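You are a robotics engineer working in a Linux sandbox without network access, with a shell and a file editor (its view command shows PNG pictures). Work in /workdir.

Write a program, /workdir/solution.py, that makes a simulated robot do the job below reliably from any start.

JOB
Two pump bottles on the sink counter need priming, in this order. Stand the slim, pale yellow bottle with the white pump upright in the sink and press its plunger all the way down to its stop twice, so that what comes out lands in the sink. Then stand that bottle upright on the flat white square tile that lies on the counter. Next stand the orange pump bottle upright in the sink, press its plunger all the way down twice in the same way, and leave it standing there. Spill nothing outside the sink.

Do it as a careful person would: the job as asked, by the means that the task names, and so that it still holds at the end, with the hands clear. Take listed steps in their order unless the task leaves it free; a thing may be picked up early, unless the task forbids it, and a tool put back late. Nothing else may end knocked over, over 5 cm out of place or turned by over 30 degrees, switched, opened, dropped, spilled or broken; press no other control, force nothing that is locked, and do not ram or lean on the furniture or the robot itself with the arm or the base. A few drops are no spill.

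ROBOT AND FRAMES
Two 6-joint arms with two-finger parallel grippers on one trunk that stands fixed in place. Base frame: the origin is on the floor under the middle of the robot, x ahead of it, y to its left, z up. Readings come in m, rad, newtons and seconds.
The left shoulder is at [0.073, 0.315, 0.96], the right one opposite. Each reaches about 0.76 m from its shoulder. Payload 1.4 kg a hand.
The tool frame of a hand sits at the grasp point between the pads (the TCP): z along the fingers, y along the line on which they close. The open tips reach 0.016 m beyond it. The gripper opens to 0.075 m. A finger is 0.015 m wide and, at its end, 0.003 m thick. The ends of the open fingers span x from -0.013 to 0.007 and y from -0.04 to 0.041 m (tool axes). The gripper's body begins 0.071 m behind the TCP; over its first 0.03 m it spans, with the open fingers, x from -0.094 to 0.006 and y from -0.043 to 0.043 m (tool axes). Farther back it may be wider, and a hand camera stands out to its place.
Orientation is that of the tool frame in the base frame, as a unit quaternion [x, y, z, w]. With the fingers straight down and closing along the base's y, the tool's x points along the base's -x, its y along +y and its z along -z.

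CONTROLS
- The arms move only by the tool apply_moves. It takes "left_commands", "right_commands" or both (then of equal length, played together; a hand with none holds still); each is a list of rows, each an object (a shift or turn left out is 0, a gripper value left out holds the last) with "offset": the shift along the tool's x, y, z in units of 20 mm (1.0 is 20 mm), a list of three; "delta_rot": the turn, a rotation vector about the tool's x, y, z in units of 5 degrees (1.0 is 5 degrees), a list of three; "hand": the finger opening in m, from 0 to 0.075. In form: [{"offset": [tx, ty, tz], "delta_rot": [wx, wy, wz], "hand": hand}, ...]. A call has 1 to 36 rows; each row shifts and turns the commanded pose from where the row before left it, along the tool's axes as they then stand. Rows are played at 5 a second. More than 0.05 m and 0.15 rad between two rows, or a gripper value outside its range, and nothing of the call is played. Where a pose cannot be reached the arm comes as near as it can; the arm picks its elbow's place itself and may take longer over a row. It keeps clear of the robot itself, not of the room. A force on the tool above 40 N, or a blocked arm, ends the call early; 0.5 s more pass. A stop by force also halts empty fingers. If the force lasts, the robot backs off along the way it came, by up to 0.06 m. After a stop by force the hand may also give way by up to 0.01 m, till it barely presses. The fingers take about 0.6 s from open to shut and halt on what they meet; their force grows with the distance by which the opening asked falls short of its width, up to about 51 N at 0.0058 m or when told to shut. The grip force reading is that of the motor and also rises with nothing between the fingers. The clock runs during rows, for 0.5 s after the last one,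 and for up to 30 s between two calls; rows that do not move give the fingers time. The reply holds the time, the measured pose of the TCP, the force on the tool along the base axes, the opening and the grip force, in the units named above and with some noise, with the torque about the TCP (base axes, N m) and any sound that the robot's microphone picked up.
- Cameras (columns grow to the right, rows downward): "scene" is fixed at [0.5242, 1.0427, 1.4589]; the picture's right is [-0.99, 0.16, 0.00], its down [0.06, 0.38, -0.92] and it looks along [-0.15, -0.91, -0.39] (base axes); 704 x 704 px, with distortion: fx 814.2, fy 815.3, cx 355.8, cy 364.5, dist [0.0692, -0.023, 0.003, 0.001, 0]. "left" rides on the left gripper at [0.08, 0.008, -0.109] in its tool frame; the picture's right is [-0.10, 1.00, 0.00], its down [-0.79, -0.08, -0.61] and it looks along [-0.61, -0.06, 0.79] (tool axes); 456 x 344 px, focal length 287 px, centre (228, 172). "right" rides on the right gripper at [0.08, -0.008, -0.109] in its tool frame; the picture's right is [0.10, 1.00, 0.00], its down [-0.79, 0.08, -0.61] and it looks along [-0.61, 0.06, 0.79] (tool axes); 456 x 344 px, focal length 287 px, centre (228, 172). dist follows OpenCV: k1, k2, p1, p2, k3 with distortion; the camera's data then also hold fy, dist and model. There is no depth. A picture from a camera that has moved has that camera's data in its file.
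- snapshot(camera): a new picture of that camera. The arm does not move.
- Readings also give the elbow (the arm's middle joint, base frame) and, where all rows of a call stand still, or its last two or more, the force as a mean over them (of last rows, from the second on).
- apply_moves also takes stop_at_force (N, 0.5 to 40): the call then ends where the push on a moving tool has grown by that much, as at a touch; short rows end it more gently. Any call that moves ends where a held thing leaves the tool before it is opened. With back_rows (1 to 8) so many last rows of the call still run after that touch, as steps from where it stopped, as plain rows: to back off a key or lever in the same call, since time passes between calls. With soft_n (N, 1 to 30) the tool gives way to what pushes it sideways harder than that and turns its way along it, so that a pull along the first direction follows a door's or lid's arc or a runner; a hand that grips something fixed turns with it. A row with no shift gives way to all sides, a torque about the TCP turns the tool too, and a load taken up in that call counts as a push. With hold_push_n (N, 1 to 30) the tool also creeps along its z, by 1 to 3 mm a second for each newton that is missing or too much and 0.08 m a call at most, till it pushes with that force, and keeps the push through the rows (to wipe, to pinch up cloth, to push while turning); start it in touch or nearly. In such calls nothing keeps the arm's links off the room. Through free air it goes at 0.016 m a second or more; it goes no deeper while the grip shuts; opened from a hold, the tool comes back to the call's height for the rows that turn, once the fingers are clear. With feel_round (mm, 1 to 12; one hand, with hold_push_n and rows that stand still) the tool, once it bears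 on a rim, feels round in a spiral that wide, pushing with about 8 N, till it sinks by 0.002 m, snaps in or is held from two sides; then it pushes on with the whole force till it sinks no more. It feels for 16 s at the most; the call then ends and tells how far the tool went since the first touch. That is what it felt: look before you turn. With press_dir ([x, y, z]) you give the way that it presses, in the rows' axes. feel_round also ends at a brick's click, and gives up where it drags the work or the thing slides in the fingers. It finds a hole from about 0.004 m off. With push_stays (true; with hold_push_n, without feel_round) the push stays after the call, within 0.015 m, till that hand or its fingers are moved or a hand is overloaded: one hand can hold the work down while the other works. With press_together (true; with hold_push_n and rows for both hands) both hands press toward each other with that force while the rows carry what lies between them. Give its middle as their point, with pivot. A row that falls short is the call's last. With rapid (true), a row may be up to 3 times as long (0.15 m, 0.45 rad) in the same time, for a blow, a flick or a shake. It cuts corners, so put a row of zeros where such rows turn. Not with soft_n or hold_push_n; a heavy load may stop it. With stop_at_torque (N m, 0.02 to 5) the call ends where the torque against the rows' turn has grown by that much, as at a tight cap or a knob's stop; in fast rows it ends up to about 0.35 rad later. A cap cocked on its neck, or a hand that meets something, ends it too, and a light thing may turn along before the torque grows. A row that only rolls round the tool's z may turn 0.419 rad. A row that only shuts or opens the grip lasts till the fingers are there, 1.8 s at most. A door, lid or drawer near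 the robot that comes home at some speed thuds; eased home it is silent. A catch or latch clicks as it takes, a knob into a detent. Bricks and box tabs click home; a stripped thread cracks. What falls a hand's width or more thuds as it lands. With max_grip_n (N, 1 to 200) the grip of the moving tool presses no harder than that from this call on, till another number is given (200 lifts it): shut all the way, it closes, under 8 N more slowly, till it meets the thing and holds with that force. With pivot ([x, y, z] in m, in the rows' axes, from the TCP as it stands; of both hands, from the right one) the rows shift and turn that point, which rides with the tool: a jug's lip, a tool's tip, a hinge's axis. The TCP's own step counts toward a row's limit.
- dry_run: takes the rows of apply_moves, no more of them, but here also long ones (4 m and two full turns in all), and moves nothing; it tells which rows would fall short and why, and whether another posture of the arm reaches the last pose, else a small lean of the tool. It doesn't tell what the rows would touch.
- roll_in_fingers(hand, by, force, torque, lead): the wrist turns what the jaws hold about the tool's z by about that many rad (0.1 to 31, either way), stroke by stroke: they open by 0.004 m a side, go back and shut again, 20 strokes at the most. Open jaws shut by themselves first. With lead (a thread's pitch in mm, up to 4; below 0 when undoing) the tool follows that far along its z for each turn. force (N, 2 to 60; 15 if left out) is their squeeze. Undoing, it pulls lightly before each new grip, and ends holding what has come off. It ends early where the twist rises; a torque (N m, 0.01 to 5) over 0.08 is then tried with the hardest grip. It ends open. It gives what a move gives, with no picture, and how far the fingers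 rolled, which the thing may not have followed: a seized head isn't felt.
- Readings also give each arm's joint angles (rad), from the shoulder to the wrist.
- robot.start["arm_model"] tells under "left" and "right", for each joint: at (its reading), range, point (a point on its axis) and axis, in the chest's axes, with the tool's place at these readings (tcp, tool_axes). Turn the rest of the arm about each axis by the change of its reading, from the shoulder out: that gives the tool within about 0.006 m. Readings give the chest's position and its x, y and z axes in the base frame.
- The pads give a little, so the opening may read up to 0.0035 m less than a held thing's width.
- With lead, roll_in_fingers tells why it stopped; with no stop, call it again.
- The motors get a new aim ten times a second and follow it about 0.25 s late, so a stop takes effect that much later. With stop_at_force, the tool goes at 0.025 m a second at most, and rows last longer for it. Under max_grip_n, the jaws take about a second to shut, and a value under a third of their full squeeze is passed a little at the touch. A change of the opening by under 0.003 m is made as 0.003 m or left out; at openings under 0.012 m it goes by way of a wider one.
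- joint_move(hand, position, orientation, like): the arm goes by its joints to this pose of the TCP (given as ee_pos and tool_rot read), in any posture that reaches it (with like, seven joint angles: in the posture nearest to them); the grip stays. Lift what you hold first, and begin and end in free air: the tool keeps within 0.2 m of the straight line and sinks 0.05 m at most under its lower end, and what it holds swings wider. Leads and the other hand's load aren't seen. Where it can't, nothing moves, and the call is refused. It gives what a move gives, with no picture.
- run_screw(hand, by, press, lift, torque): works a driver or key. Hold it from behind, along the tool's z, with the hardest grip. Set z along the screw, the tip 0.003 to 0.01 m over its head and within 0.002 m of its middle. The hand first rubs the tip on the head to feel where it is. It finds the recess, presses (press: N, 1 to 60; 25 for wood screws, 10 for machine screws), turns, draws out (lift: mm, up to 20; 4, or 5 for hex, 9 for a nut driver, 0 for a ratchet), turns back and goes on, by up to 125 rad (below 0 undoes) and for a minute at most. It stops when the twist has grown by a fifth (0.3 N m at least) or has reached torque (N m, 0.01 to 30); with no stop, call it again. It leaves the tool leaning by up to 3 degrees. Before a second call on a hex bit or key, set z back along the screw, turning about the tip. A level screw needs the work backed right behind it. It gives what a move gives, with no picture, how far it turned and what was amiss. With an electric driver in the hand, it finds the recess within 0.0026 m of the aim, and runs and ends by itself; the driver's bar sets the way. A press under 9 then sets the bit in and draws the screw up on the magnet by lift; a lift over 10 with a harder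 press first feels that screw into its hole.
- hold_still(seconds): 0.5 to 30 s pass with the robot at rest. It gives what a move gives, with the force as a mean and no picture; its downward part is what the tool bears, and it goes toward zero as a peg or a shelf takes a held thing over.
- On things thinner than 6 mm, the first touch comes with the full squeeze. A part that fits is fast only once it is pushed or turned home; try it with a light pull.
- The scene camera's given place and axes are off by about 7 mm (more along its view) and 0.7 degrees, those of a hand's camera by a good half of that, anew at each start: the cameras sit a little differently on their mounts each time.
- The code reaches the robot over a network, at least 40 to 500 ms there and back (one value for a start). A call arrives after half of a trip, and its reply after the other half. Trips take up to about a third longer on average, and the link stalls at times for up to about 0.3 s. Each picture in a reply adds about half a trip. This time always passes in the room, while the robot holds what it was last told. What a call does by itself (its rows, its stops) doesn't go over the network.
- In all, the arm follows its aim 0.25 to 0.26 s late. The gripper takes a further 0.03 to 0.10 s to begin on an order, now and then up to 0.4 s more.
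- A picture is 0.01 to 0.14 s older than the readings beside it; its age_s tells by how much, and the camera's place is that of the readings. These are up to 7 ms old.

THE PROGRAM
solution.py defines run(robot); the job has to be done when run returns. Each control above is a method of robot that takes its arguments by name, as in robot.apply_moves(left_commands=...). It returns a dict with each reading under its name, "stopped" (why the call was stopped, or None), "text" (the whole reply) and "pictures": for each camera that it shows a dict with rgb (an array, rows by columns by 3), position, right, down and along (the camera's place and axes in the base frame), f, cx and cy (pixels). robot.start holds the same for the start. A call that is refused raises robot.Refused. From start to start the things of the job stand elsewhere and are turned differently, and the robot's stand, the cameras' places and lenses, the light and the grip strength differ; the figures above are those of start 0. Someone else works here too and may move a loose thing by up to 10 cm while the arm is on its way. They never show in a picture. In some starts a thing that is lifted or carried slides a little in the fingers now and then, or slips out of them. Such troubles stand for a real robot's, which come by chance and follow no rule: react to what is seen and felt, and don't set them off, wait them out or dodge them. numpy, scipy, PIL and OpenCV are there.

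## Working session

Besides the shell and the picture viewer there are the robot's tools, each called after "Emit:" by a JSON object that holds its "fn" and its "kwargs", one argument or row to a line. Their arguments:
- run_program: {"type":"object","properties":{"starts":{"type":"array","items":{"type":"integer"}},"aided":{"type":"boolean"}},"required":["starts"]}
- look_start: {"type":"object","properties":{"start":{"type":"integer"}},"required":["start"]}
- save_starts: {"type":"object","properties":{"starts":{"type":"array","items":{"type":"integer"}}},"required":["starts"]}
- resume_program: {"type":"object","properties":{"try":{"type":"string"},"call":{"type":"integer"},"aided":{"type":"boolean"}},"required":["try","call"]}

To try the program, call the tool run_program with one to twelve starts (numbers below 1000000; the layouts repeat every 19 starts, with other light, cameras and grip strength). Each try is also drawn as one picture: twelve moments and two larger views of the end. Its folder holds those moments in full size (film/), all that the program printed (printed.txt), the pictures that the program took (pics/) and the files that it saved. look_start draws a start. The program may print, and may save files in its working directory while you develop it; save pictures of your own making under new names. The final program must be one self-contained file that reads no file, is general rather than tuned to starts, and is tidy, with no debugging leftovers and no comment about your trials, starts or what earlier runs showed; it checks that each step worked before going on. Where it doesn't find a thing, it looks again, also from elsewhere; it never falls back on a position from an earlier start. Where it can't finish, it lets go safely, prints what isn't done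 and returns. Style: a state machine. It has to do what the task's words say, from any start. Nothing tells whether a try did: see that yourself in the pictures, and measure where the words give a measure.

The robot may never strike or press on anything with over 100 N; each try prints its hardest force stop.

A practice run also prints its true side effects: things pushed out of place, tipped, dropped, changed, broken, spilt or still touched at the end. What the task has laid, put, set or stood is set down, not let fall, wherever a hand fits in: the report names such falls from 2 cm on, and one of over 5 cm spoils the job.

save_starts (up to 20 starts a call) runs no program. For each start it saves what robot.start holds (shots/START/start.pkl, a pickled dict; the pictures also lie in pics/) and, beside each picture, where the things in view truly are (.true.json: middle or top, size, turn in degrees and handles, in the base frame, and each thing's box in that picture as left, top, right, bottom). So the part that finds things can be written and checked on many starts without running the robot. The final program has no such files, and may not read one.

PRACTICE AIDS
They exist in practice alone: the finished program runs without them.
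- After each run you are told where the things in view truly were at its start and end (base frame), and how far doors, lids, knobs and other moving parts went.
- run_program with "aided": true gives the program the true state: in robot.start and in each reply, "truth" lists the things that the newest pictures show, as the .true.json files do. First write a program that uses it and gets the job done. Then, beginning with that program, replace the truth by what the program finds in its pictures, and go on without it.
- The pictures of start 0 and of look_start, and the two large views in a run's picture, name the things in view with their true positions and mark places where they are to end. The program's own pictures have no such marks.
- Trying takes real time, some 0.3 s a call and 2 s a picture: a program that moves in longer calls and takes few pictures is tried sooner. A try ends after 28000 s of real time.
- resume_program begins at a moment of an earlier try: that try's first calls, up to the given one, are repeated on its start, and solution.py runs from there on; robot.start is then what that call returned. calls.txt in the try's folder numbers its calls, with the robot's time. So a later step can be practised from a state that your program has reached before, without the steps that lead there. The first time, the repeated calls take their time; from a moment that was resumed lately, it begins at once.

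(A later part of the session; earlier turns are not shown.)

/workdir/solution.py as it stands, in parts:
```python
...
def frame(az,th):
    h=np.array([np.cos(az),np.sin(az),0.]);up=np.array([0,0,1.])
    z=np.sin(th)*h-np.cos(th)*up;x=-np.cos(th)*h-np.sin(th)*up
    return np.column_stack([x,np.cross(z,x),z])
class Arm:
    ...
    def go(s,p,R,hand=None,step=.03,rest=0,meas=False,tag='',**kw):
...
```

View /workdir/v/a.png

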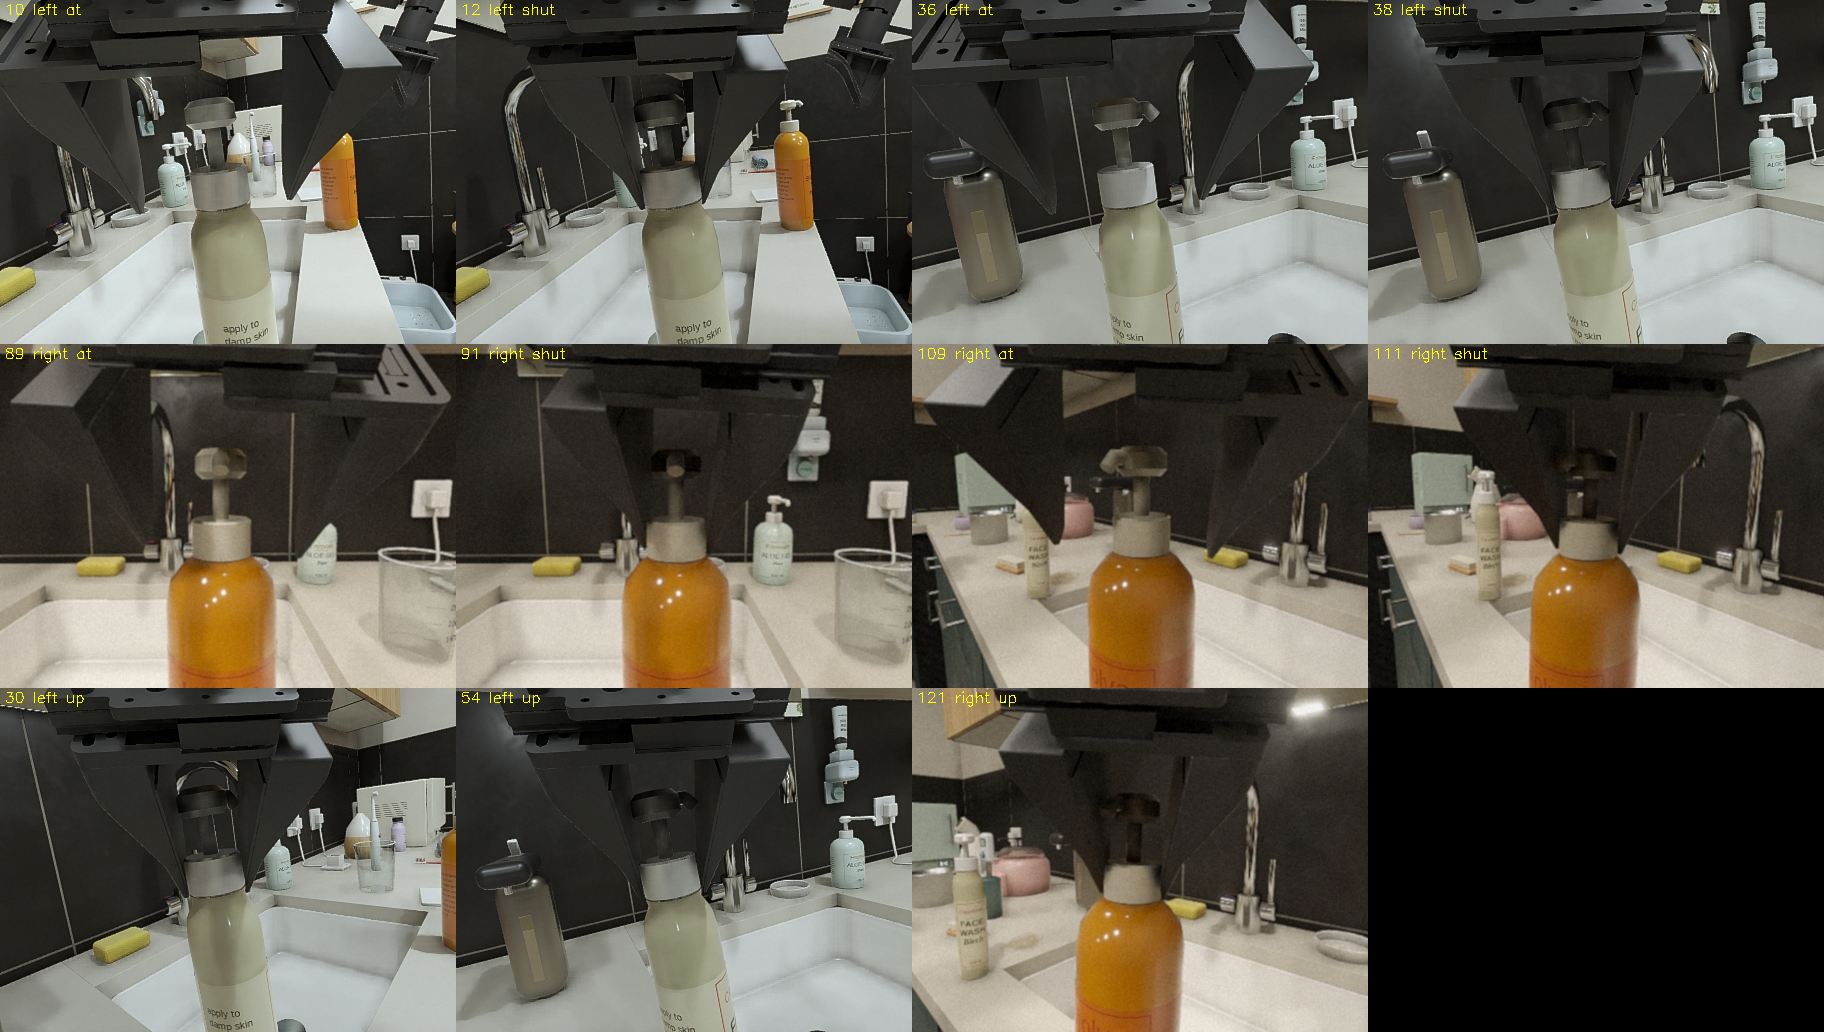

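```bash
cd /workdir; mkdir -p src; cat > src/10_base.py <<'E'
"""Prime two pump bottles in the sink and stand the first one on the tile.

A state machine (Job) drives two soft arms (Arm). Everything is located with
the hand cameras (View), by fitting the things' shapes to the pictures.
Lengths are in m, angles in rad and forces in N, in the base frame.
"""
from dataclasses import dataclass
from enum import Enum, auto

import cv2
import numpy as np
from scipy.spatial.transform import Rotation

UP = np.array([0.0, 0.0, 1.0])
DEG = np.pi / 180

# Dimensions of the furniture.
COUNTER_Z = 0.88
COUNTER_THICKNESS = 0.03
SINK_Z = 0.724
SINK_HALF = np.array([0.165, 0.225])    # the opening in the counter
FLOOR_HALF = np.array([0.13, 0.19])     # the flat part of the sink's floor
LEDGE_WIDTH = 0.08                      # the counter in front of the opening
TILE_HALF = 0.05
TILE_Z = COUNTER_Z + 0.008

# Dimensions of a pump, from the top of its collar.
COLLAR_RADIUS = 0.014
COLLAR_HEIGHT = 0.018
HEAD_HEIGHT = 0.032
STROKE = 0.013
GRIP_DEPTH = 0.006

# The hands.
OPEN = 0.075
FINGERTIP = np.array([0.005, 0.0, 0.016])   # lowest point of the tilted fingers
JOINT_STIFFNESS = np.array([80.0, 80.0, 80.0, 10.0, 10.0, 10.0])    # N m / rad
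ELBOW_STRAIGHTEST = 0.55


class Trouble(Exception):
    """A step did not work."""


@dataclass(eq=False)
class Bottle:
    name: str
    radius: float
    height: float               # from the foot to the top of the collar
    weight: float
    foot: np.ndarray = None     # where it was last seen standing
    strokes: int = 0            # full strokes pumped so far

    @property
    def grip_height(self):
        return self.height - GRIP_DEPTH


# ---------------------------------------------------------------- geometry

def unit(v):
    return v / np.linalg.norm(v, axis=-1, keepdims=True)


def turn(vector):
    return Rotation.from_rotvec(vector).as_matrix()


def turn_vector(matrix):
    return Rotation.from_matrix(matrix).as_rotvec()


def ahead(heading):
    return np.array([np.cos(heading), np.sin(heading), 0.0])


def hand_axes(heading, tilt):
    """Tool axes with the fingers tilted from straight down toward a heading."""
    return turn(heading * UP) @ turn([0.0, np.pi - tilt, 0.0])


def flat_distance(a, b):
    return np.hypot(a[0] - b[0], a[1] - b[1])

E
cat > src/30_arm.py <<'E'

# -------------------------------------------------------------------- arms

class Chain:
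    """Kinematics of one arm."""

    def __init__(self, model, chest):
        used = np.linalg.norm(model["axis"], axis=1) > 0.5
        self.rest = np.array(model["at"])[used]
        self.axes = unit(np.array(model["axis"])[used])
        self.points = np.array(model["point"])[used] + chest
        self.limits = np.array(model["range"])[used] + [0.05, -0.05]
        self.limits[2, 0] = ELBOW_STRAIGHTEST
        self.tcp = np.array(model["tcp"]) + chest
        self.tool = turn(turn_vector(np.array(model["tool_axes"]).T))

    def forward(self, joints):
        """Position, axes and Jacobian of the tool."""
        rot, shift, axes, points = np.eye(3), np.zeros(3), [], []
        turns = turn(self.axes * (joints - self.rest)[:, None])
        for axis, point, step in zip(self.axes, self.points, turns):
            axes.append(rot @ axis)
            points.append(rot @ point + shift)
            shift = shift + rot @ (point - step @ point)
            rot = rot @ step
        pos = rot @ self.tcp + shift
        jacobian = np.hstack([np.cross(axes, pos - np.array(points)), axes]).T
        return pos, rot @ self.tool, jacobian

    def inverse(self, pos, rot):
        """Joint angles nearest to a pose, and whether they reach it."""
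        joints = self.rest.copy()
        for _ in range(30):
            now, axes, jacobian = self.forward(joints)
            error = np.r_[pos - now, turn_vector(rot @ axes.T)]
            if np.linalg.norm(error) < 2e-5:
                return joints, True
            step = np.linalg.solve(jacobian.T @ jacobian + 1e-5 * np.eye(6), jacobian.T @ error)
            step *= min(1.0, 0.5 / np.abs(step).max())
            joints = np.clip(joints + step, *self.limits.T)
        return joints, False


class Arm:
    """One arm, with its sag under load and its crooked readings taken out."""

    def __init__(self, robot, side):
        self.robot, self.side = robot, side
        self.reading = robot.start
        self.chain = Chain(robot.start["arm_model"][side], np.array(robot.start["chest position"]))
        self.base = self.chain.points[0] * [1, 1, 0]
        self.outward = np.sign(self.base[1])
        self.skew = np.eye(3)           # true tool axes, in the read ones
        self.sent = self.read_pose()    # the pose that the rows have led to
        self.aim = self.read_pose()     # the read pose that is wanted
        self.load = 0.0                 # upward force that the hand is to exert
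        self.trim = np.zeros(6)         # joint offsets against friction

    def read_pose(self):
        return (np.array(self.reading[self.side + "_ee_pos"]),
                Rotation.from_quat(self.reading[self.side + "_tool_rot"]).as_matrix())

    @property
    def pos(self):
        return self.read_pose()[0]

    @property
    def rot(self):
        return self.read_pose()[1] @ self.skew

    @property
    def opening(self):
        return self.reading[self.side + "_gripper_width"]

    @property
    def heading(self):
        return np.arctan2(-self.rot[0, 1], self.rot[1, 1])

    def bearing(self, point):
        return np.arctan2(point[1] - self.base[1], point[0] - self.base[0])

    def reaches(self, pos, rot):
        return self.chain.inverse(pos, rot @ self.skew.T)[1]

    def command(self, pos, rot, load, trim):
        """The pose to ask for so that the soft joints end at a read pose."""
        joints = self.chain.inverse(pos, rot)[0]
        give = self.chain.forward(joints)[2][2] * load / JOINT_STIFFNESS
        return self.chain.forward(joints + give + trim)[:2]

    def play(self, poses, openings=None):
        """Send one row for each commanded pose."""
        rows = []
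        for index, (pos, rot) in enumerate(poses):
            last_pos, last_rot = self.sent
            rows.append({"offset": (last_rot.T @ (pos - last_pos) / 0.02).tolist(),
                         "delta_rot": (turn_vector(last_rot.T @ rot) / (5 * DEG)).tolist()})
            if openings is not None:
                rows[-1]["hand"] = float(openings[index])
            self.sent = pos, rot
        for first in range(0, len(rows), 36):
            self.reading = self.robot.apply_moves(**{self.side + "_commands": rows[first:first + 36]})
            if self.reading["stopped"]:
                self.forget_commands()
                raise Trouble(f"the {self.side} arm was stopped: {self.reading['stopped']}")

    def forget_commands(self):
        self.sent = self.aim = self.read_pose()
        self.load, self.trim = 0.0, np.zeros(6)

    def move(self, *waypoints, load=None, speed=0.16, keep_trim=False):
        """Go through (position, axes) waypoints, easing in and out."""
        load = self.load if load is None else load
        trim = self.trim if keep_trim else np.zeros(6)
        path = [self.aim] + [(pos, rot @ self.skew.T) for pos, rot in waypoints]
        legs = [(b[0] - a[0], turn_vector(a[1].T @ b[1])) for a, b in zip(path, path[1:])]
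        times = np.cumsum([0.0] + [max(np.linalg.norm(shift) / speed, np.linalg.norm(spin) / 0.5, 1e-3)
                                   for shift, spin in legs])
        count = int(np.ceil(5 * max(times[-1], abs(load - self.load) / 10)))
        pace = np.r_[0.5, np.ones(count - 1), 0.5] if count > 1 else np.ones(1)
        poses = []
        for part in np.cumsum(pace) / pace.sum():
            along = np.interp(part * times[-1], times, np.arange(len(path)))
            leg = min(int(along), len(legs) - 1)
            poses.append(self.command(path[leg][0] + (along - leg) * legs[leg][0],
                                      path[leg][1] @ turn((along - leg) * legs[leg][1]),
                                      self.load + part * (load - self.load),
                                      self.trim + part * (trim - self.trim)))
        self.aim, self.load, self.trim = path[-1], load, trim
        self.play(poses)

    def miss(self):
        """Shift and turn from the read pose to the wanted one."""
        pos, rot = self.read_pose()
        return np.r_[self.aim[0] - pos, turn_vector(self.aim[1] @ rot.T)]

    def add_trim(self, miss):
        jacobian = self.chain.forward(self.chain.inverse(*self.aim)[0])[2]
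        self.trim = np.clip(self.trim + np.linalg.solve(jacobian, miss), -0.06, 0.06)

    def settle(self, within=0.0015):
        """Work off the error that friction has left."""
        for _ in range(4):
            miss = self.miss()
            if np.linalg.norm(miss[:3]) < within and np.linalg.norm(miss[3:]) < DEG:
                return
            self.add_trim(0.8 * miss)
            self.play([self.command(*self.aim, self.load, self.trim)])
        if np.linalg.norm(self.miss()[:3]) > 0.008:
            raise Trouble(f"the {self.side} hand does not get to its place")

    def grip(self, *openings):
        """Stand still and take the fingers through these openings."""
        self.play([self.sent] * len(openings), openings)

E
cat > src/40_job.py <<'E'

# ----------------------------------------------------------- state machine

LIFT = 0.035                # a carried bottle's foot above the counter
SINK_TILTS = np.arange(40, 49, 2) * DEG     # steep enough for the camera to clear the ledge
COUNTER_TILTS = np.arange(42, 76, 3) * DEG
HAND_CLEARANCE = 0.11       # from the other bottle's axis to the hand's middle line
FLEX = 0.0003               # m / N by which the readings overstate a press
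STROKES = 2
MAX_TROUBLES = 6


class State(Enum):
    SURVEY = auto()
    FIND = auto()
    PLAN = auto()
    PICK = auto()
    CARRY = auto()
    SET_DOWN = auto()
    PUMP = auto()
    CHECK = auto()
    RECOVER = auto()
    GIVE_UP = auto()
    DONE = auto()


class Place(Enum):
    SINK = auto()
    LEDGE = auto()      # where one hand leaves a bottle for the other
    TILE = auto()


@dataclass
class Hold:
    """A bottle's foot and axis in the frame of the hand that holds it."""
    foot: np.ndarray
    axis: np.ndarray

    @classmethod
    def planned(cls, bottle, tilt):
        axis = hand_axes(0.0, tilt).T @ UP
        return cls(-bottle.grip_height * axis, axis)

    def pose(self, foot, heading, lean=0.0):
        """The hand's pose that puts the foot there; a lean swings the top back."""
        forward = unit(np.cross([0.0, 1.0, 0.0], self.axis))
        upright = np.array([forward, np.cross(self.axis, forward), self.axis])
        rot = turn(heading * UP) @ turn([0.0, -lean, 0.0]) @ upright
        return foot - rot @ self.foot, rot


@dataclass
class Trip:
    """One pick and place."""
    place: Place
    tilt: float
    pick_heading: float
    goal: np.ndarray
    goal_heading: float


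class Job:
    def __init__(self, robot):
        self.left, self.right = Hand(robot, "left"), Hand(robot, "right")
        self.yellow = Bottle("pale yellow bottle", 0.0185, 0.173, 1.7)
        self.orange = Bottle("orange bottle", 0.026, 0.178, 3.3)
        self.to_do = [self.yellow, self.orange]
        self.hand = self.left   # the hand at work
        self.at_bottle = False  # whether its fingers are about the bottle
        self.sink = self.tile = self.trip = self.hold = None
        self.troubles = 0

    def run(self):
        steps = {State.SURVEY: self.survey, State.FIND: self.find, State.PLAN: self.plan,
                 State.PICK: self.pick, State.CARRY: self.carry, State.SET_DOWN: self.set_down,
                 State.PUMP: self.pump, State.CHECK: self.check, State.RECOVER: self.recover,
                 State.GIVE_UP: self.give_up}
        state = State.SURVEY
        while state is not State.DONE:
            try:
                state = steps[state]()
            except Trouble as trouble:
                print(f"{state.name}: {trouble}")
                self.troubles += 1
                state = State.RECOVER if self.troubles <= MAX_TROUBLES else State.GIVE_UP

    @property
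    def bottle(self):
        return self.to_do[0]

    @property
    def other(self):
        return self.orange if self.bottle is self.yellow else self.yellow

    # States. Each returns the next one or raises Trouble.

    def survey(self):
        """Raise both hands and find the sink, the bottles and the tile."""
        for hand in (self.left, self.right):
            hand.rise()
        views = [hand.look_toward(hand.outward * angle * DEG)
                 for hand in (self.left, self.right) for angle in (-30, -8, 15)]
        self.sink = find_sink(views)
        self.tile = find_tile(views)
        for bottle in self.to_do:
            bottle.foot = find_bottle(views, bottle)
        return State.PLAN

    def find(self):
        views = [self.hand.look_toward(self.hand.bearing(self.bottle.foot))]
        self.bottle.foot = find_bottle(views, self.bottle)
        return State.GIVE_UP if self.bottle.foot is None else State.PLAN

    def plan(self):
        """Choose the next step from where the bottle stands."""
        bottle = self.bottle
        primed = bottle.strokes >= STROKES
        if not primed and self.in_sink(bottle.foot):
            return State.PUMP
        place = Place.TILE if primed and bottle is self.yellow else Place.SINK
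        if primed and (self.on_tile if place is Place.TILE else self.in_sink)(bottle.foot):
            return State.CHECK
        hands = sorted((self.left, self.right), key=lambda hand: flat_distance(hand.base, bottle.foot))
        for stop in (place, Place.LEDGE):
            for hand in hands:
                self.trip = self.plan_trip(hand, stop)
                if self.trip:
                    self.take_turn(hand)
                    return State.PICK
        raise Trouble(f"no hand can get at the {bottle.name}")

    def pick(self):
        """Grip the bottle by its collar and lift it."""
        hand, bottle, trip = self.hand, self.bottle, self.trip
        self.reach_for_collar(trip.pick_heading, trip.tilt)
        hand.grip(0.05, 0.036, 0.0, 0.0, 0.0)
        self.hold = Hold.planned(bottle, trip.tilt)
        self.check_grip()
        hand.move(self.carry_pose(bottle.foot + LIFT * UP, trip.pick_heading), load=bottle.weight, speed=0.05)
        self.check_hold()
        return State.CARRY

    def carry(self):
        """Bring the bottle over its goal, low and round the other bottle."""
        hand, trip, start = self.hand, self.trip, self.bottle.foot
        level = COUNTER_Z + LIFT

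        def over(x, y, heading=None):
            foot = np.array([x, y, level])
            return self.carry_pose(foot, hand.bearing(foot) if heading is None else heading)

        path = [self.carry_pose(np.r_[start[:2], z], trip.pick_heading)
                for z in np.arange(level, start[2] + LIFT + 0.02, -0.04)[::-1]]
        if trip.place is Place.TILE:
            radius = 0.26
            for bearing in np.linspace(hand.bearing(start), hand.bearing(trip.goal) + 22 * DEG, 3):
                path.append(over(*(hand.base + radius * ahead(bearing))[:2]))
            pos, rot = path[-1]
            path[-1] = pos + 0.02 * UP, hand_axes(bearing, 32 * DEG)
            hand.move(*path, speed=0.12)
            self.tile = trip.goal = find_tile([hand.look()])
            path = [over(*(hand.base + radius * ahead(hand.bearing(trip.goal)))[:2])]
        elif start[0] < trip.goal[0]:
            path.append(over(start[0], trip.goal[1]))
        elif trip.place is Place.LEDGE:
            path.append(over(trip.goal[0], start[1]))
        hand.move(*path, over(*trip.goal[:2], trip.goal_heading), speed=0.12)
        self.check_grip()
        return State.SET_DOWN

    def set_down(self):
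        """Lower the bottle until it bears on its foot, then let go."""
        hand, bottle, trip = self.hand, self.bottle, self.trip
        if trip.place is Place.SINK:
            hand.move(*[self.carry_pose(trip.goal + rise * UP, trip.goal_heading)
                        for rise in (0.15, 0.11, 0.07, LIFT)], speed=0.1)
        self.check_hold()
        pos, rot = self.hold.pose(trip.goal, trip.goal_heading)
        hand.move((pos + 0.012 * UP, rot), speed=0.05)
        hand.settle(0.003)
        hand.move((pos, rot), load=0.0, speed=0.015, keep_trim=True)
        for _ in range(6):
            height = hand.pos[2]
            hand.move((np.r_[pos[:2], height - 0.002], rot), load=hand.load - 0.7, speed=0.02, keep_trim=True)
            if hand.pos[2] > height - 0.0015:
                break
        else:
            raise Trouble(f"the {bottle.name} finds nothing to stand on")
        self.check_grip()
        hand.move((np.r_[pos[:2], hand.pos[2]], rot), load=0.0, keep_trim=True)
        hand.release()
        self.hold, bottle.foot = None, trip.goal
        self.sight_bottle()
        return State.PLAN

    def pump(self):
        """Press the plunger to its stop with the shut fingertips, stroke by stroke."""
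        hand, bottle = self.hand, self.bottle
        heading = hand.heading
        head = bottle.foot + (bottle.height + HEAD_HEIGHT) * UP
        for tilt in np.arange(40, 61, 2) * DEG:
            rot = hand_axes(heading, tilt)
            touch = head - rot @ FINGERTIP
            if hand.reaches(touch + 0.02 * UP, rot):
                break
        beside = hand.pos, hand.rot
        hand.move((touch + 0.016 * UP, rot), speed=0.08)
        hand.settle(0.005)
        hand.grip(0.0, 0.0, 0.0)
        while bottle.strokes < STROKES:
            hand.move((touch + 0.007 * UP, rot), speed=0.03, keep_trim=True)
            hand.settle()
            hand.look()
            self.press(touch, rot)
            bottle.strokes += 1
            hand.move((touch + 0.016 * UP, rot), load=0.0, speed=0.04)
        hand.grip(OPEN, OPEN, OPEN)
        hand.move(beside, speed=0.08)
        self.sight_bottle()
        return State.PLAN

    def check(self):
        """Clear the hand and see from a distance that the bottle is where it belongs."""
        self.withdraw()
        views = [self.hand.look_toward(self.hand.bearing(self.bottle.foot))]
        self.bottle.foot = find_bottle(views, self.bottle)
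        self.to_do.pop(0)
        return State.FIND if self.to_do else State.DONE

    def recover(self):
        self.hand.look()
        self.hand.robot.snapshot(camera="scene")
        self.hand.play([self.hand.sent] * 3)
        self.hand.grip(OPEN, OPEN)
        self.hold = None
        self.withdraw()
        return State.FIND

    def give_up(self):
        return State.DONE

    # Planning.

    def in_sink(self, foot):
        return foot[2] < COUNTER_Z - 0.08 and np.all(np.abs(foot[:2] - self.sink) < FLOOR_HALF - 0.005)

    def on_tile(self, foot):
        return flat_distance(foot, self.tile) < TILE_HALF - self.yellow.radius - 0.005

    def goals(self, hand, place):
        """Spots for the bottle's foot, the best first."""
        x, y = self.sink
        if place is Place.TILE:
            return [self.tile]
        if place is Place.SINK:
            return [np.array([x - short, y + hand.outward * aside, SINK_Z])
                    for short in (0.09, 0.1, 0.108) for aside in (0.13, 0.1, 0.155, 0.07)]
        ledge = [np.array([x - SINK_HALF[0] - LEDGE_WIDTH / 2, aside, COUNTER_Z])
                 for aside in hand.outward * np.arange(0.04, 0.25, 0.02)]
        taker = self.right if hand is self.left else self.left
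        return [spot for spot in ledge if self.clearance(spot, taker.bearing(spot)) > HAND_CLEARANCE + 0.02]

    def clearance(self, foot, heading):
        """Distance from the other bottle to a hand that works at this spot."""
        offset = (self.other.foot - foot)[:2]
        along = np.clip(offset @ ahead(heading)[:2], -0.25, 0.0)
        return np.linalg.norm(offset - along * ahead(heading)[:2])

    def free_heading(self, hand, foot, tilt):
        """A heading from which the hand can hold the bottle at this spot, or None."""
        collar = foot + self.bottle.grip_height * UP
        for swing in (0, 10, -10, 20, -20, 30, -30, 40, -40):
            heading = hand.bearing(foot) + swing * DEG
            if self.clearance(foot, heading) > HAND_CLEARANCE:
                beyond = collar + 0.004 * ahead(heading) + 0.004 * UP
                return heading if hand.reaches(beyond, hand_axes(heading, tilt)) else None
        return None

    def plan_trip(self, hand, place):
        foot = self.bottle.foot
        deep = place is Place.SINK or foot[2] < COUNTER_Z - 0.08
        for goal in self.goals(hand, place):
            for tilt in SINK_TILTS if deep else COUNTER_TILTS:
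                pick_heading = self.free_heading(hand, foot, tilt)
                goal_heading = None if pick_heading is None else self.free_heading(hand, goal, tilt)
                if goal_heading is not None:
                    return Trip(place, tilt, pick_heading, goal, goal_heading)
        return None

    def carry_pose(self, foot, heading):
        """The hand's pose for a foot's place, leaning the bottle only to reach it."""
        for lean in np.arange(0, 31, 2) * DEG:
            pose = self.hold.pose(foot, heading, lean)
            if self.hand.reaches(*pose):
                return pose
        raise Trouble(f"the {self.hand.side} hand cannot carry the bottle that far")

    # Parts of the steps.

    def take_turn(self, hand):
        """Park the hand at work if the other one is to go on."""
        if hand is not self.hand:
            self.withdraw()
            self.hand.park()
            self.hand = hand

    def withdraw(self):
        """Take the open fingers up and back, off the bottle."""
        hand = self.hand
        if self.at_bottle:
            pos, rot, back = hand.pos, hand.rot, -ahead(hand.heading)
            clear = pos + 0.12 * back
            clear[2] = max(pos[2] + 0.04, COUNTER_Z + 0.14)
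            hand.move((pos + 0.04 * back + 0.03 * UP, rot), (clear, rot), load=0.0, speed=0.12)
            self.at_bottle = False
            hand.look()

    def sight_bottle(self):
        """Measure where the bottle stands, from close by."""
        foot, axis = fit_bottle(self.hand.look(), self.bottle, self.bottle.foot, UP)
        if axis[2] < np.cos(8 * DEG):
            raise Trouble(f"the {self.bottle.name} does not stand where it should")
        self.bottle.foot = foot + self.bottle.grip_height * (axis - UP)

    def reach_for_collar(self, heading, tilt):
        """Bring the open fingers about the collar, looking again on the way."""
        hand, bottle = self.hand, self.bottle
        rot = hand_axes(heading, tilt)
        if not self.at_bottle:
            hand.park(hand.bearing(bottle.foot))
            for back, up in ((0.12, 0.03), (0.045, 0.015)):
                hand.move((bottle.foot + (bottle.grip_height + up) * UP - back * ahead(heading), rot))
                self.sight_bottle()
        self.at_bottle = True
        for _ in range(3):
            hand.move((bottle.foot + bottle.grip_height * UP, rot), speed=0.06, keep_trim=True)
            hand.settle()
            self.sight_bottle()
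            if np.linalg.norm(bottle.foot + bottle.grip_height * UP - hand.pos) < 0.003:
                return
        raise Trouble(f"the fingers do not line up with the {bottle.name}")

    def check_grip(self):
        if self.hand.opening < 0.018:
            raise Trouble(f"the {self.bottle.name} is not in the fingers")

    def check_hold(self):
        """Measure how the bottle now sits in the fingers."""
        self.check_grip()
        hand = self.hand
        view = hand.look()
        foot, axis = fit_bottle(view, self.bottle, hand.pos + hand.rot @ self.hold.foot, hand.rot @ self.hold.axis)
        self.hold = Hold(hand.rot.T @ (foot - hand.pos), hand.rot.T @ axis)

    def press(self, touch, rot):
        """One stroke: lean on the head harder and harder, then ease off."""
        hand = self.hand

        def push(force):
            hand.add_trim(0.6 * hand.miss() * [1, 1, 0, 0.5, 0.5, 0.5])
            hand.move((np.r_[touch[:2], min(hand.pos[2], touch[2])], rot), load=-force, speed=0.02, keep_trim=True)

        push(1.0)
        top = hand.pos[2]
        force = 1.0
        while force < 31:
            force += 3.0
            push(force)
            if flat_distance(hand.pos, touch) > 0.012 or top - hand.pos[2] - FLEX * force > STROKE - 0.0015:
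                break
        push(force + 3)
        push(force + 6)
        hand.look()
        for part in (0.75, 0.5, 0.25, 0.08):
            push(part * (force + 6))


def run(robot):
    Job(robot).run()
E
cat > src/35_hand.py <<'E'

class Hand(Arm):
    """An arm with its camera and its standard moves."""

    def look(self):
        return self.robot.snapshot(camera=self.side)

    def rise(self):
        """Back away from the counter, then come up over it."""
        bearing = self.bearing(self.pos)
        self.move((self.base + 0.19 * ahead(bearing) + (self.pos[2] + 0.04) * UP, hand_axes(bearing, 0.0)),
                  self.lookout(bearing))

    def lookout(self, bearing):
        """A pose in front of the counter from which the camera overlooks it."""
        return self.base + 0.2 * ahead(bearing) + (COUNTER_Z + 0.22) * UP, hand_axes(bearing, 30 * DEG)

    def park(self, bearing=0.0):
        now = self.bearing(self.pos)
        self.move(*[self.lookout(angle) for angle in np.linspace(now, bearing, 4)])

    def look_toward(self, bearing):
        self.park(bearing)
        return self.look()

    def release(self):
        """Open slowly at first, so that a leaning bottle rights itself gently."""
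        width = self.opening
        self.grip(*np.minimum(width + np.array([0.001, 0.004, 0.008, 0.012, 0.018, 0.026]), OPEN), OPEN, OPEN)

E
cat > dev/harness.py <<'E'


# ---- development harness
import pickle as _pk, sys as _sys, time as _time
_LOG=[];_TRUE={}
class _Proxy:
    def __init__(s,robot):
        s._r=robot;s.start=robot.start;s.Refused=robot.Refused;s._note(robot.start)
        _LOG.append(dict(kind='start',r=robot.start,tag='start',truth=dict(_TRUE)))
    def _note(s,r):
        for t in r.get('truth') or []: _TRUE[t['name']]=t
    def __getattr__(s,name):
        def call(**kw):
            f=_sys._getframe(1);tags=[];arm=job=None
            while f and f.f_code.co_name!='run':
                if not f.f_code.co_name.startswith('<'): tags.append(f.f_code.co_name)
                o=f.f_locals.get('self')
                if isinstance(o,Arm): arm=o
                if isinstance(o,Job): job=o
                f=f.f_back
            r=getattr(s._r,name)(**kw);s._note(r)
            e=dict(kind='snap' if name=='snapshot' else 'move',name=name,kw=kw,r=r,tag='/'.join(t for t in tags[::-1] if t not in('play','look')),truth=dict(_TRUE),cam=kw.get('camera'),cpu=_time.process_time())
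            if arm: e.update(side=arm.side,aim=arm.aim,sent=arm.sent,load=arm.load,trim=arm.trim,skew=arm.skew,reading=arm.reading if name=='snapshot' else r,mount=getattr(arm,'mount',None))
            if job and job.to_do: e.update(bottle=job.bottle.name,foot=job.bottle.foot,hold=job.hold and (job.hold.foot,job.hold.axis),sink=job.sink,tile=job.tile,goal=job.trip and job.trip.goal)
            _LOG.append(e);return r
        return call
_run=run
def run(robot):
    try: _run(_Proxy(robot))
    finally: _pk.dump(_LOG,open('log.pkl','wb'))
E
cat > dev/truth_eyes.py <<'E'
def _tb(bottle):
    n='cleanser bottle' if 'yellow' in bottle.name else 'shower oil bottle'
    c=np.array(_TRUE[n]['centre']);ax=-unit(np.array(_TRUE[n+' pump']['axis']))
    return c-ax*bottle.height/2,ax
def find_sink(views): return np.array(_TRUE['care sink']['top'][:2])
def find_tile(views): return np.r_[_TRUE['white swatch tile']['centre'][:2],TILE_Z]
def find_bottle(views,bottle):
    f,a=_tb(bottle);return f if a[2]>.99 else None
def fit_bottle(view,bottle,foot,axis): return _tb(bottle)
E
cat src/10_base.py src/30_arm.py src/35_hand.py src/40_job.py dev/harness.py dev/truth_eyes.py > solution.py
cat > dev/fake.py <<'E'
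# kinematic stand-in to catch coding errors and check planning
import sys,pickle,json,glob,numpy as np,os,time
from scipy.spatial.transform import Rotation as Rot
SINK={3:(.645,-.01),9:(.645,-.01),11:(.645,-.01),12:(.695,.04),15:(.645,.04),16:(.645,-.06),17:(.645,-.01)}
def layout(s):
    T={}
    for f in glob.glob(f'/workdir/shots/{s}/pics/*.true.json'):
        for t in json.load(open(f))['things']: T[t['name']]=t
    if s in SINK: T['care sink']={'name':'care sink','top':[*SINK[s],.724]}
    return T
if __name__=='__main__':
  sys.path.insert(0,'/workdir');import solution as S
  class R: pass
  for s in range(19):
    r=R();r.start=pickle.load(open(f'/workdir/shots/{s}/start.pkl','rb'));r.Refused=KeyError;T=layout(s)
    j=S.Job(r);j.sink=np.array(T['care sink']['top'][:2]);j.tile=np.r_[T['white swatch tile']['centre'][:2],.888]
    j.yellow.foot=np.r_[T['cleanser bottle']['centre'][:2],.88];j.orange.foot=np.r_[T['shower oil bottle']['centre'][:2],.88]
    def tt(h): j.hand=h
    j.take_turn=tt;out=f'{s}: ';t0=time.time()
    for k in range(12):
        if not j.to_do: break
        st=j.plan()
        if st==S.State.PICK:
            t=j.trip;out+=f"{j.hand.side[0]}>{t.place.name}{t.goal[:2].round(3)} t{t.tilt/S.DEG:.0f} d{(t.pick_heading-j.hand.bearing(j.bottle.foot))/S.DEG:.0f},{(t.goal_heading-j.hand.bearing(t.goal))/S.DEG:.0f} | ";j.bottle.foot=t.goal
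        elif st==S.State.PUMP: j.bottle.strokes=2
        else: j.to_do.pop(0)
    print(out,round(time.time()-t0,1))
E
python3 dev/fake.py
```

```text
0: l>SINK[0.605 0.27 ] t40 d0,0 | l>LEDGE[0.49 0.16] t40 d0,0 | r>TILE[ 0.492 -0.261] t57 d0,0 | r>SINK[0.605 0.01 ] t42 d0,0 |  0.1
1: l>SINK[0.555 0.07 ] t40 d0,0 | r>TILE[ 0.456 -0.373] t40 d0,0 | r>SINK[ 0.555 -0.19 ] t40 d0,0 |  0.0
2: l>SINK[0.655 0.02 ] t48 d0,0 | l>LEDGE[0.54 0.04] t48 d0,0 | r>TILE[ 0.555 -0.472] t48 d0,0 | r>SINK[ 0.655 -0.24 ] t40 d0,0 |  0.2
3: l>SINK[0.555 0.12 ] t40 d0,0 | r>TILE[ 0.497 -0.415] t46 d0,0 | r>SINK[ 0.555 -0.14 ] t40 d0,0 |  0.0
4: l>SINK[0.555 0.12 ] t40 d0,0 | r>TILE[ 0.45  -0.443] t46 d0,0 | r>SINK[ 0.555 -0.14 ] t40 d0,0 |  0.0
5: l>SINK[0.605 0.12 ] t46 d0,0 | l>LEDGE[0.49 0.04] t40 d0,0 | r>TILE[ 0.583 -0.47 ] t42 d0,0 | r>SINK[ 0.605 -0.14 ] t40 d0,0 |  0.1
6: l>SINK[0.555 0.12 ] t40 d0,0 | r>TILE[ 0.456 -0.313] t46 d0,0 | r>SINK[ 0.555 -0.14 ] t40 d0,0 |  0.0
7: l>SINK[0.555 0.07 ] t40 d0,0 | r>TILE[ 0.489 -0.459] t40 d0,0 | r>SINK[ 0.555 -0.19 ] t40 d0,0 |  0.0
8: l>SINK[0.555 0.12 ] t40 d0,0 | r>TILE[ 0.452 -0.391] t46 d0,0 | r>SINK[ 0.555 -0.14 ] t40 d0,0 |  0.0
9: l>SINK[0.555 0.12 ] t40 d0,0 | r>TILE[ 0.51  -0.453] t46 d0,0 | r>SINK[ 0.555 -0.14 ] t40 d0,0 |  0.0
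10: l>SINK[0.605 0.12 ] t40 d0,0 | l>LEDGE[0.49 0.04] t40 d0,0 | r>TILE[ 0.489 -0.307] t42 d0,0 | r>SINK[ 0.605 -0.14 ] t40 d0,0 |  0.1
11: l>SINK[0.555 0.12 ] t40 d0,0 | r>TILE[ 0.442 -0.312] t48 d-20,0 | r>SINK[ 0.555 -0.14 ] t40 d0,0 |  0.0
12: l>SINK[0.605 0.17 ] t40 d0,0 | l>LEDGE[0.49 0.04] t40 d0,0 | r>TILE[ 0.557 -0.348] t42 d0,0 | r>SINK[ 0.605 -0.09 ] t40 d0,0 |  0.1
13: l>SINK[0.605 0.17 ] t48 d0,0 | l>LEDGE[0.49 0.04] t40 d0,0 | r>TILE[ 0.535 -0.408] t42 d0,0 | r>SINK[ 0.605 -0.09 ] t40 d0,0 |  0.1
14: l>SINK[0.605 0.27 ] t40 d0,0 | l>LEDGE[0.49 0.1 ] t40 d0,0 | r>TILE[ 0.497 -0.322] t48 d0,0 | r>SINK[0.605 0.01 ] t42 d0,0 |  0.1
15: l>SINK[0.555 0.17 ] t40 d0,0 | l>LEDGE[0.44 0.12] t40 d0,0 | r>TILE[ 0.46  -0.288] t45 d0,0 | r>SINK[ 0.555 -0.09 ] t40 d0,0 |  0.1
16: l>SINK[0.555 0.07 ] t40 d0,0 | r>TILE[ 0.491 -0.496] t40 d0,0 | r>SINK[ 0.555 -0.19 ] t40 d0,0 |  0.0
17: l>SINK[0.555 0.12 ] t40 d0,0 | r>TILE[ 0.54  -0.437] t46 d0,0 | r>SINK[ 0.555 -0.14 ] t40 d0,0 |  0.0
18: l>SINK[0.605 0.12 ] t40 d0,0 | l>LEDGE[0.49 0.04] t40 d0,0 | r>TILE[ 0.49  -0.462] t42 d0,0 | r>SINK[ 0.605 -0.14 ] t40 d0,0 |  0.1
```

Emit:
{"fn": "run_program", "kwargs": {
  "starts": [2,22],
  "aided": true
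}}

```text
start 2: the program ran to its end; ended at 116 s after 115 calls; force stops 0; side effects: none; picture: runs/007_start2/film.png
truly, at the start (base frame, m): cleanser bottle middle [0.539, 0.266, 0.966], turned -23.0 degrees; care sink top [0.745, -0.11, 0.724], turned -90.0 degrees; cleanser bottle pump middle [0.538, 0.264, 1.079], slid to -0.0 (shut 0.0, open 0.013); white swatch tile middle [0.555, -0.472, 0.884], turned -2.0 degrees; shower oil bottle middle [0.529, -0.271, 0.969], turned 146.0 degrees; shower oil bottle pump middle [0.53, -0.269, 1.084], slid to -0.0 (shut 0.0, open 0.013); nail brush middle [0.61, 0.36, 0.893], turned -75.0 degrees; soap drawer middle [0.658, 0.385, 0.747], slid to 0.0 (shut 0.0, open 0.366); thermometer stand middle [0.69, 0.44, 0.925], turned -90.0 degrees; measuring beaker middle [0.71, -0.38, 0.935], turned -90.0 degrees; bath thermometer key middle [0.678, 0.44, 1.027], slid to -0.0 (shut 0.0, open 0.003); bath thermometer middle [0.69, 0.44, 0.98], turned -90.0 degrees; wax pot middle [0.62, 0.62, 0.925], turned -90.0 degrees
truly, at the end (base frame, m): cleanser bottle middle [0.656, 0.019, 0.81], turned -45.0 degrees; care sink top [0.745, -0.11, 0.724], turned -90.0 degrees; cleanser bottle pump middle [0.654, 0.018, 0.923], slid to -0.0 (shut 0.0, open 0.013); white swatch tile middle [0.555, -0.472, 0.884], turned -2.0 degrees; shower oil bottle middle [0.529, -0.271, 0.969], turned 146.0 degrees; shower oil bottle pump middle [0.53, -0.269, 1.084], slid to -0.0 (shut 0.0, open 0.013); nail brush middle [0.61, 0.36, 0.893], turned -75.0 degrees
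truly, parts that move: cleanser bottle pump slides from 0 (shut) to 13 (open) mm: -0 at the start, -0 to 13 on the way, -0 at the end; shower oil bottle pump slides from 0 (shut) to 13 (open) mm: -0 at the start, -0 to -0 on the way, -0 at the end; soap drawer slides from 0 (shut) to 366 (open) mm: 0 at the start, 0 to 0 on the way, 0 at the end; bath thermometer key slides from 0 (shut) to 3 (open) mm: -0 at the start, -0 to -0 on the way, -0 at the end; sensor soap dispenser switch turns from 0 (shut) to 56 (open) degrees: -0 at the start, -0 to -0 on the way, -0 at the end; wax warmer heat dial turns from 0 (shut) to 180 (open) degrees: 0 at the start, 0 to 0 on the way, 0 at the end; wax warmer lid turns from 0 (shut) to 100 (open) degrees: -0 at the start, -0 to -0 on the way, -0 at the end; swan neck tap heat knob turns from 0 (shut) to 90 (open) degrees: 0 at the start, 0 to 0 on the way, 0 at the end
PLAN: no hand can get at the pale yellow bottle
PLAN: no hand can get at the pale yellow bottle
PLAN: no hand can get at the pale yellow bottle
PLAN: no hand can get at the pale yellow bottle
PLAN: no hand can get at the pale yellow bottle
PLAN: no hand can get at the pale yellow bottle
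PLAN: no hand can get at the pale yellow bottle

start 22: the program crashed; ended at 18 s after 14 calls; force stops 0; side effects: none; picture: runs/007_start22/film.png
truly, at the start (base frame, m): cleanser bottle middle [0.422, 0.201, 0.966], turned -40.0 degrees; cleanser bottle pump middle [0.421, 0.2, 1.079], slid to -0.0 (shut 0.0, open 0.013); white swatch tile middle [0.497, -0.415, 0.884], turned -115.0 degrees; shower oil bottle middle [0.477, -0.285, 0.969], turned -17.0 degrees; shower oil bottle pump middle [0.476, -0.287, 1.084], slid to -0.0 (shut 0.0, open 0.013); nail brush middle [0.51, 0.462, 0.893], turned -75.0 degrees; measuring beaker middle [0.61, -0.278, 0.935], turned -90.0 degrees; soap drawer middle [0.558, 0.485, 0.747], slid to 0.0 (shut 0.0, open 0.366); bath thermometer key middle [0.578, 0.542, 1.027], slid to -0.0 (shut 0.0, open 0.003); bath thermometer middle [0.59, 0.542, 0.98], turned -90.0 degrees; dental drawer middle [0.558, -0.51, 0.747], slid to 0.0 (shut 0.0, open 0.366); toothbrush middle [0.48, -0.63, 0.889], turned 0.0 degrees
truly, at the end (base frame, m): cleanser bottle middle [0.422, 0.201, 0.966], turned -40.0 degrees; cleanser bottle pump middle [0.421, 0.2, 1.079], slid to -0.0 (shut 0.0, open 0.013); white swatch tile middle [0.497, -0.415, 0.884], turned -115.0 degrees; shower oil bottle middle [0.477, -0.285, 0.969], turned -17.0 degrees; shower oil bottle pump middle [0.476, -0.287, 1.084], slid to -0.0 (shut 0.0, open 0.013); nail brush middle [0.51, 0.462, 0.893], turned -75.0 degrees; bath thermometer key middle [0.578, 0.542, 1.027], slid to -0.0 (shut 0.0, open 0.003); bath thermometer middle [0.59, 0.542, 0.98], turned -90.0 degrees; measuring beaker middle [0.61, -0.278, 0.935], turned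 -90.0 degrees; toothbrush middle [0.48, -0.63, 0.889], turned 0.0 degrees; thermometer stand middle [0.59, 0.542, 0.925], turned -90.0 degrees
truly, parts that move: cleanser bottle pump slides from 0 (shut) to 13 (open) mm: -0 at the start, -0 to -0 on the way, -0 at the end; shower oil bottle pump slides from 0 (shut) to 13 (open) mm: -0 at the start, -0 to -0 on the way, -0 at the end; soap drawer slides from 0 (shut) to 366 (open) mm: 0 at the start, 0 to 0 on the way, 0 at the end; bath thermometer key slides from 0 (shut) to 3 (open) mm: -0 at the start, -0 to -0 on the way, -0 at the end; dental drawer slides from 0 (shut) to 366 (open) mm: 0 at the start, 0 to 0 on the way, 0 at the end
Traceback (most recent call last):
  File "solution.py", line 677, in run
    try: _run(_Proxy(robot))
         ~~~~^^^^^^^^^^^^^^^
  File "solution.py", line 648, in run
    Job(robot).run()
    ~~~~~~~~~~~~~~^^
  File "solution.py", line 350, in run
    state = steps[state]()
  File "solution.py", line 372, in survey
    self.sink = find_sink(views)
                ~~~~~~~~~^^^^^^^
  File "solution.py", line 683, in find_sink
    def find_sink(views): return np.array(_TRUE['care sink']['top'][:2])
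                                          ~~~~~^^^^^^^^^^^^^
KeyError: 'care sink'
```

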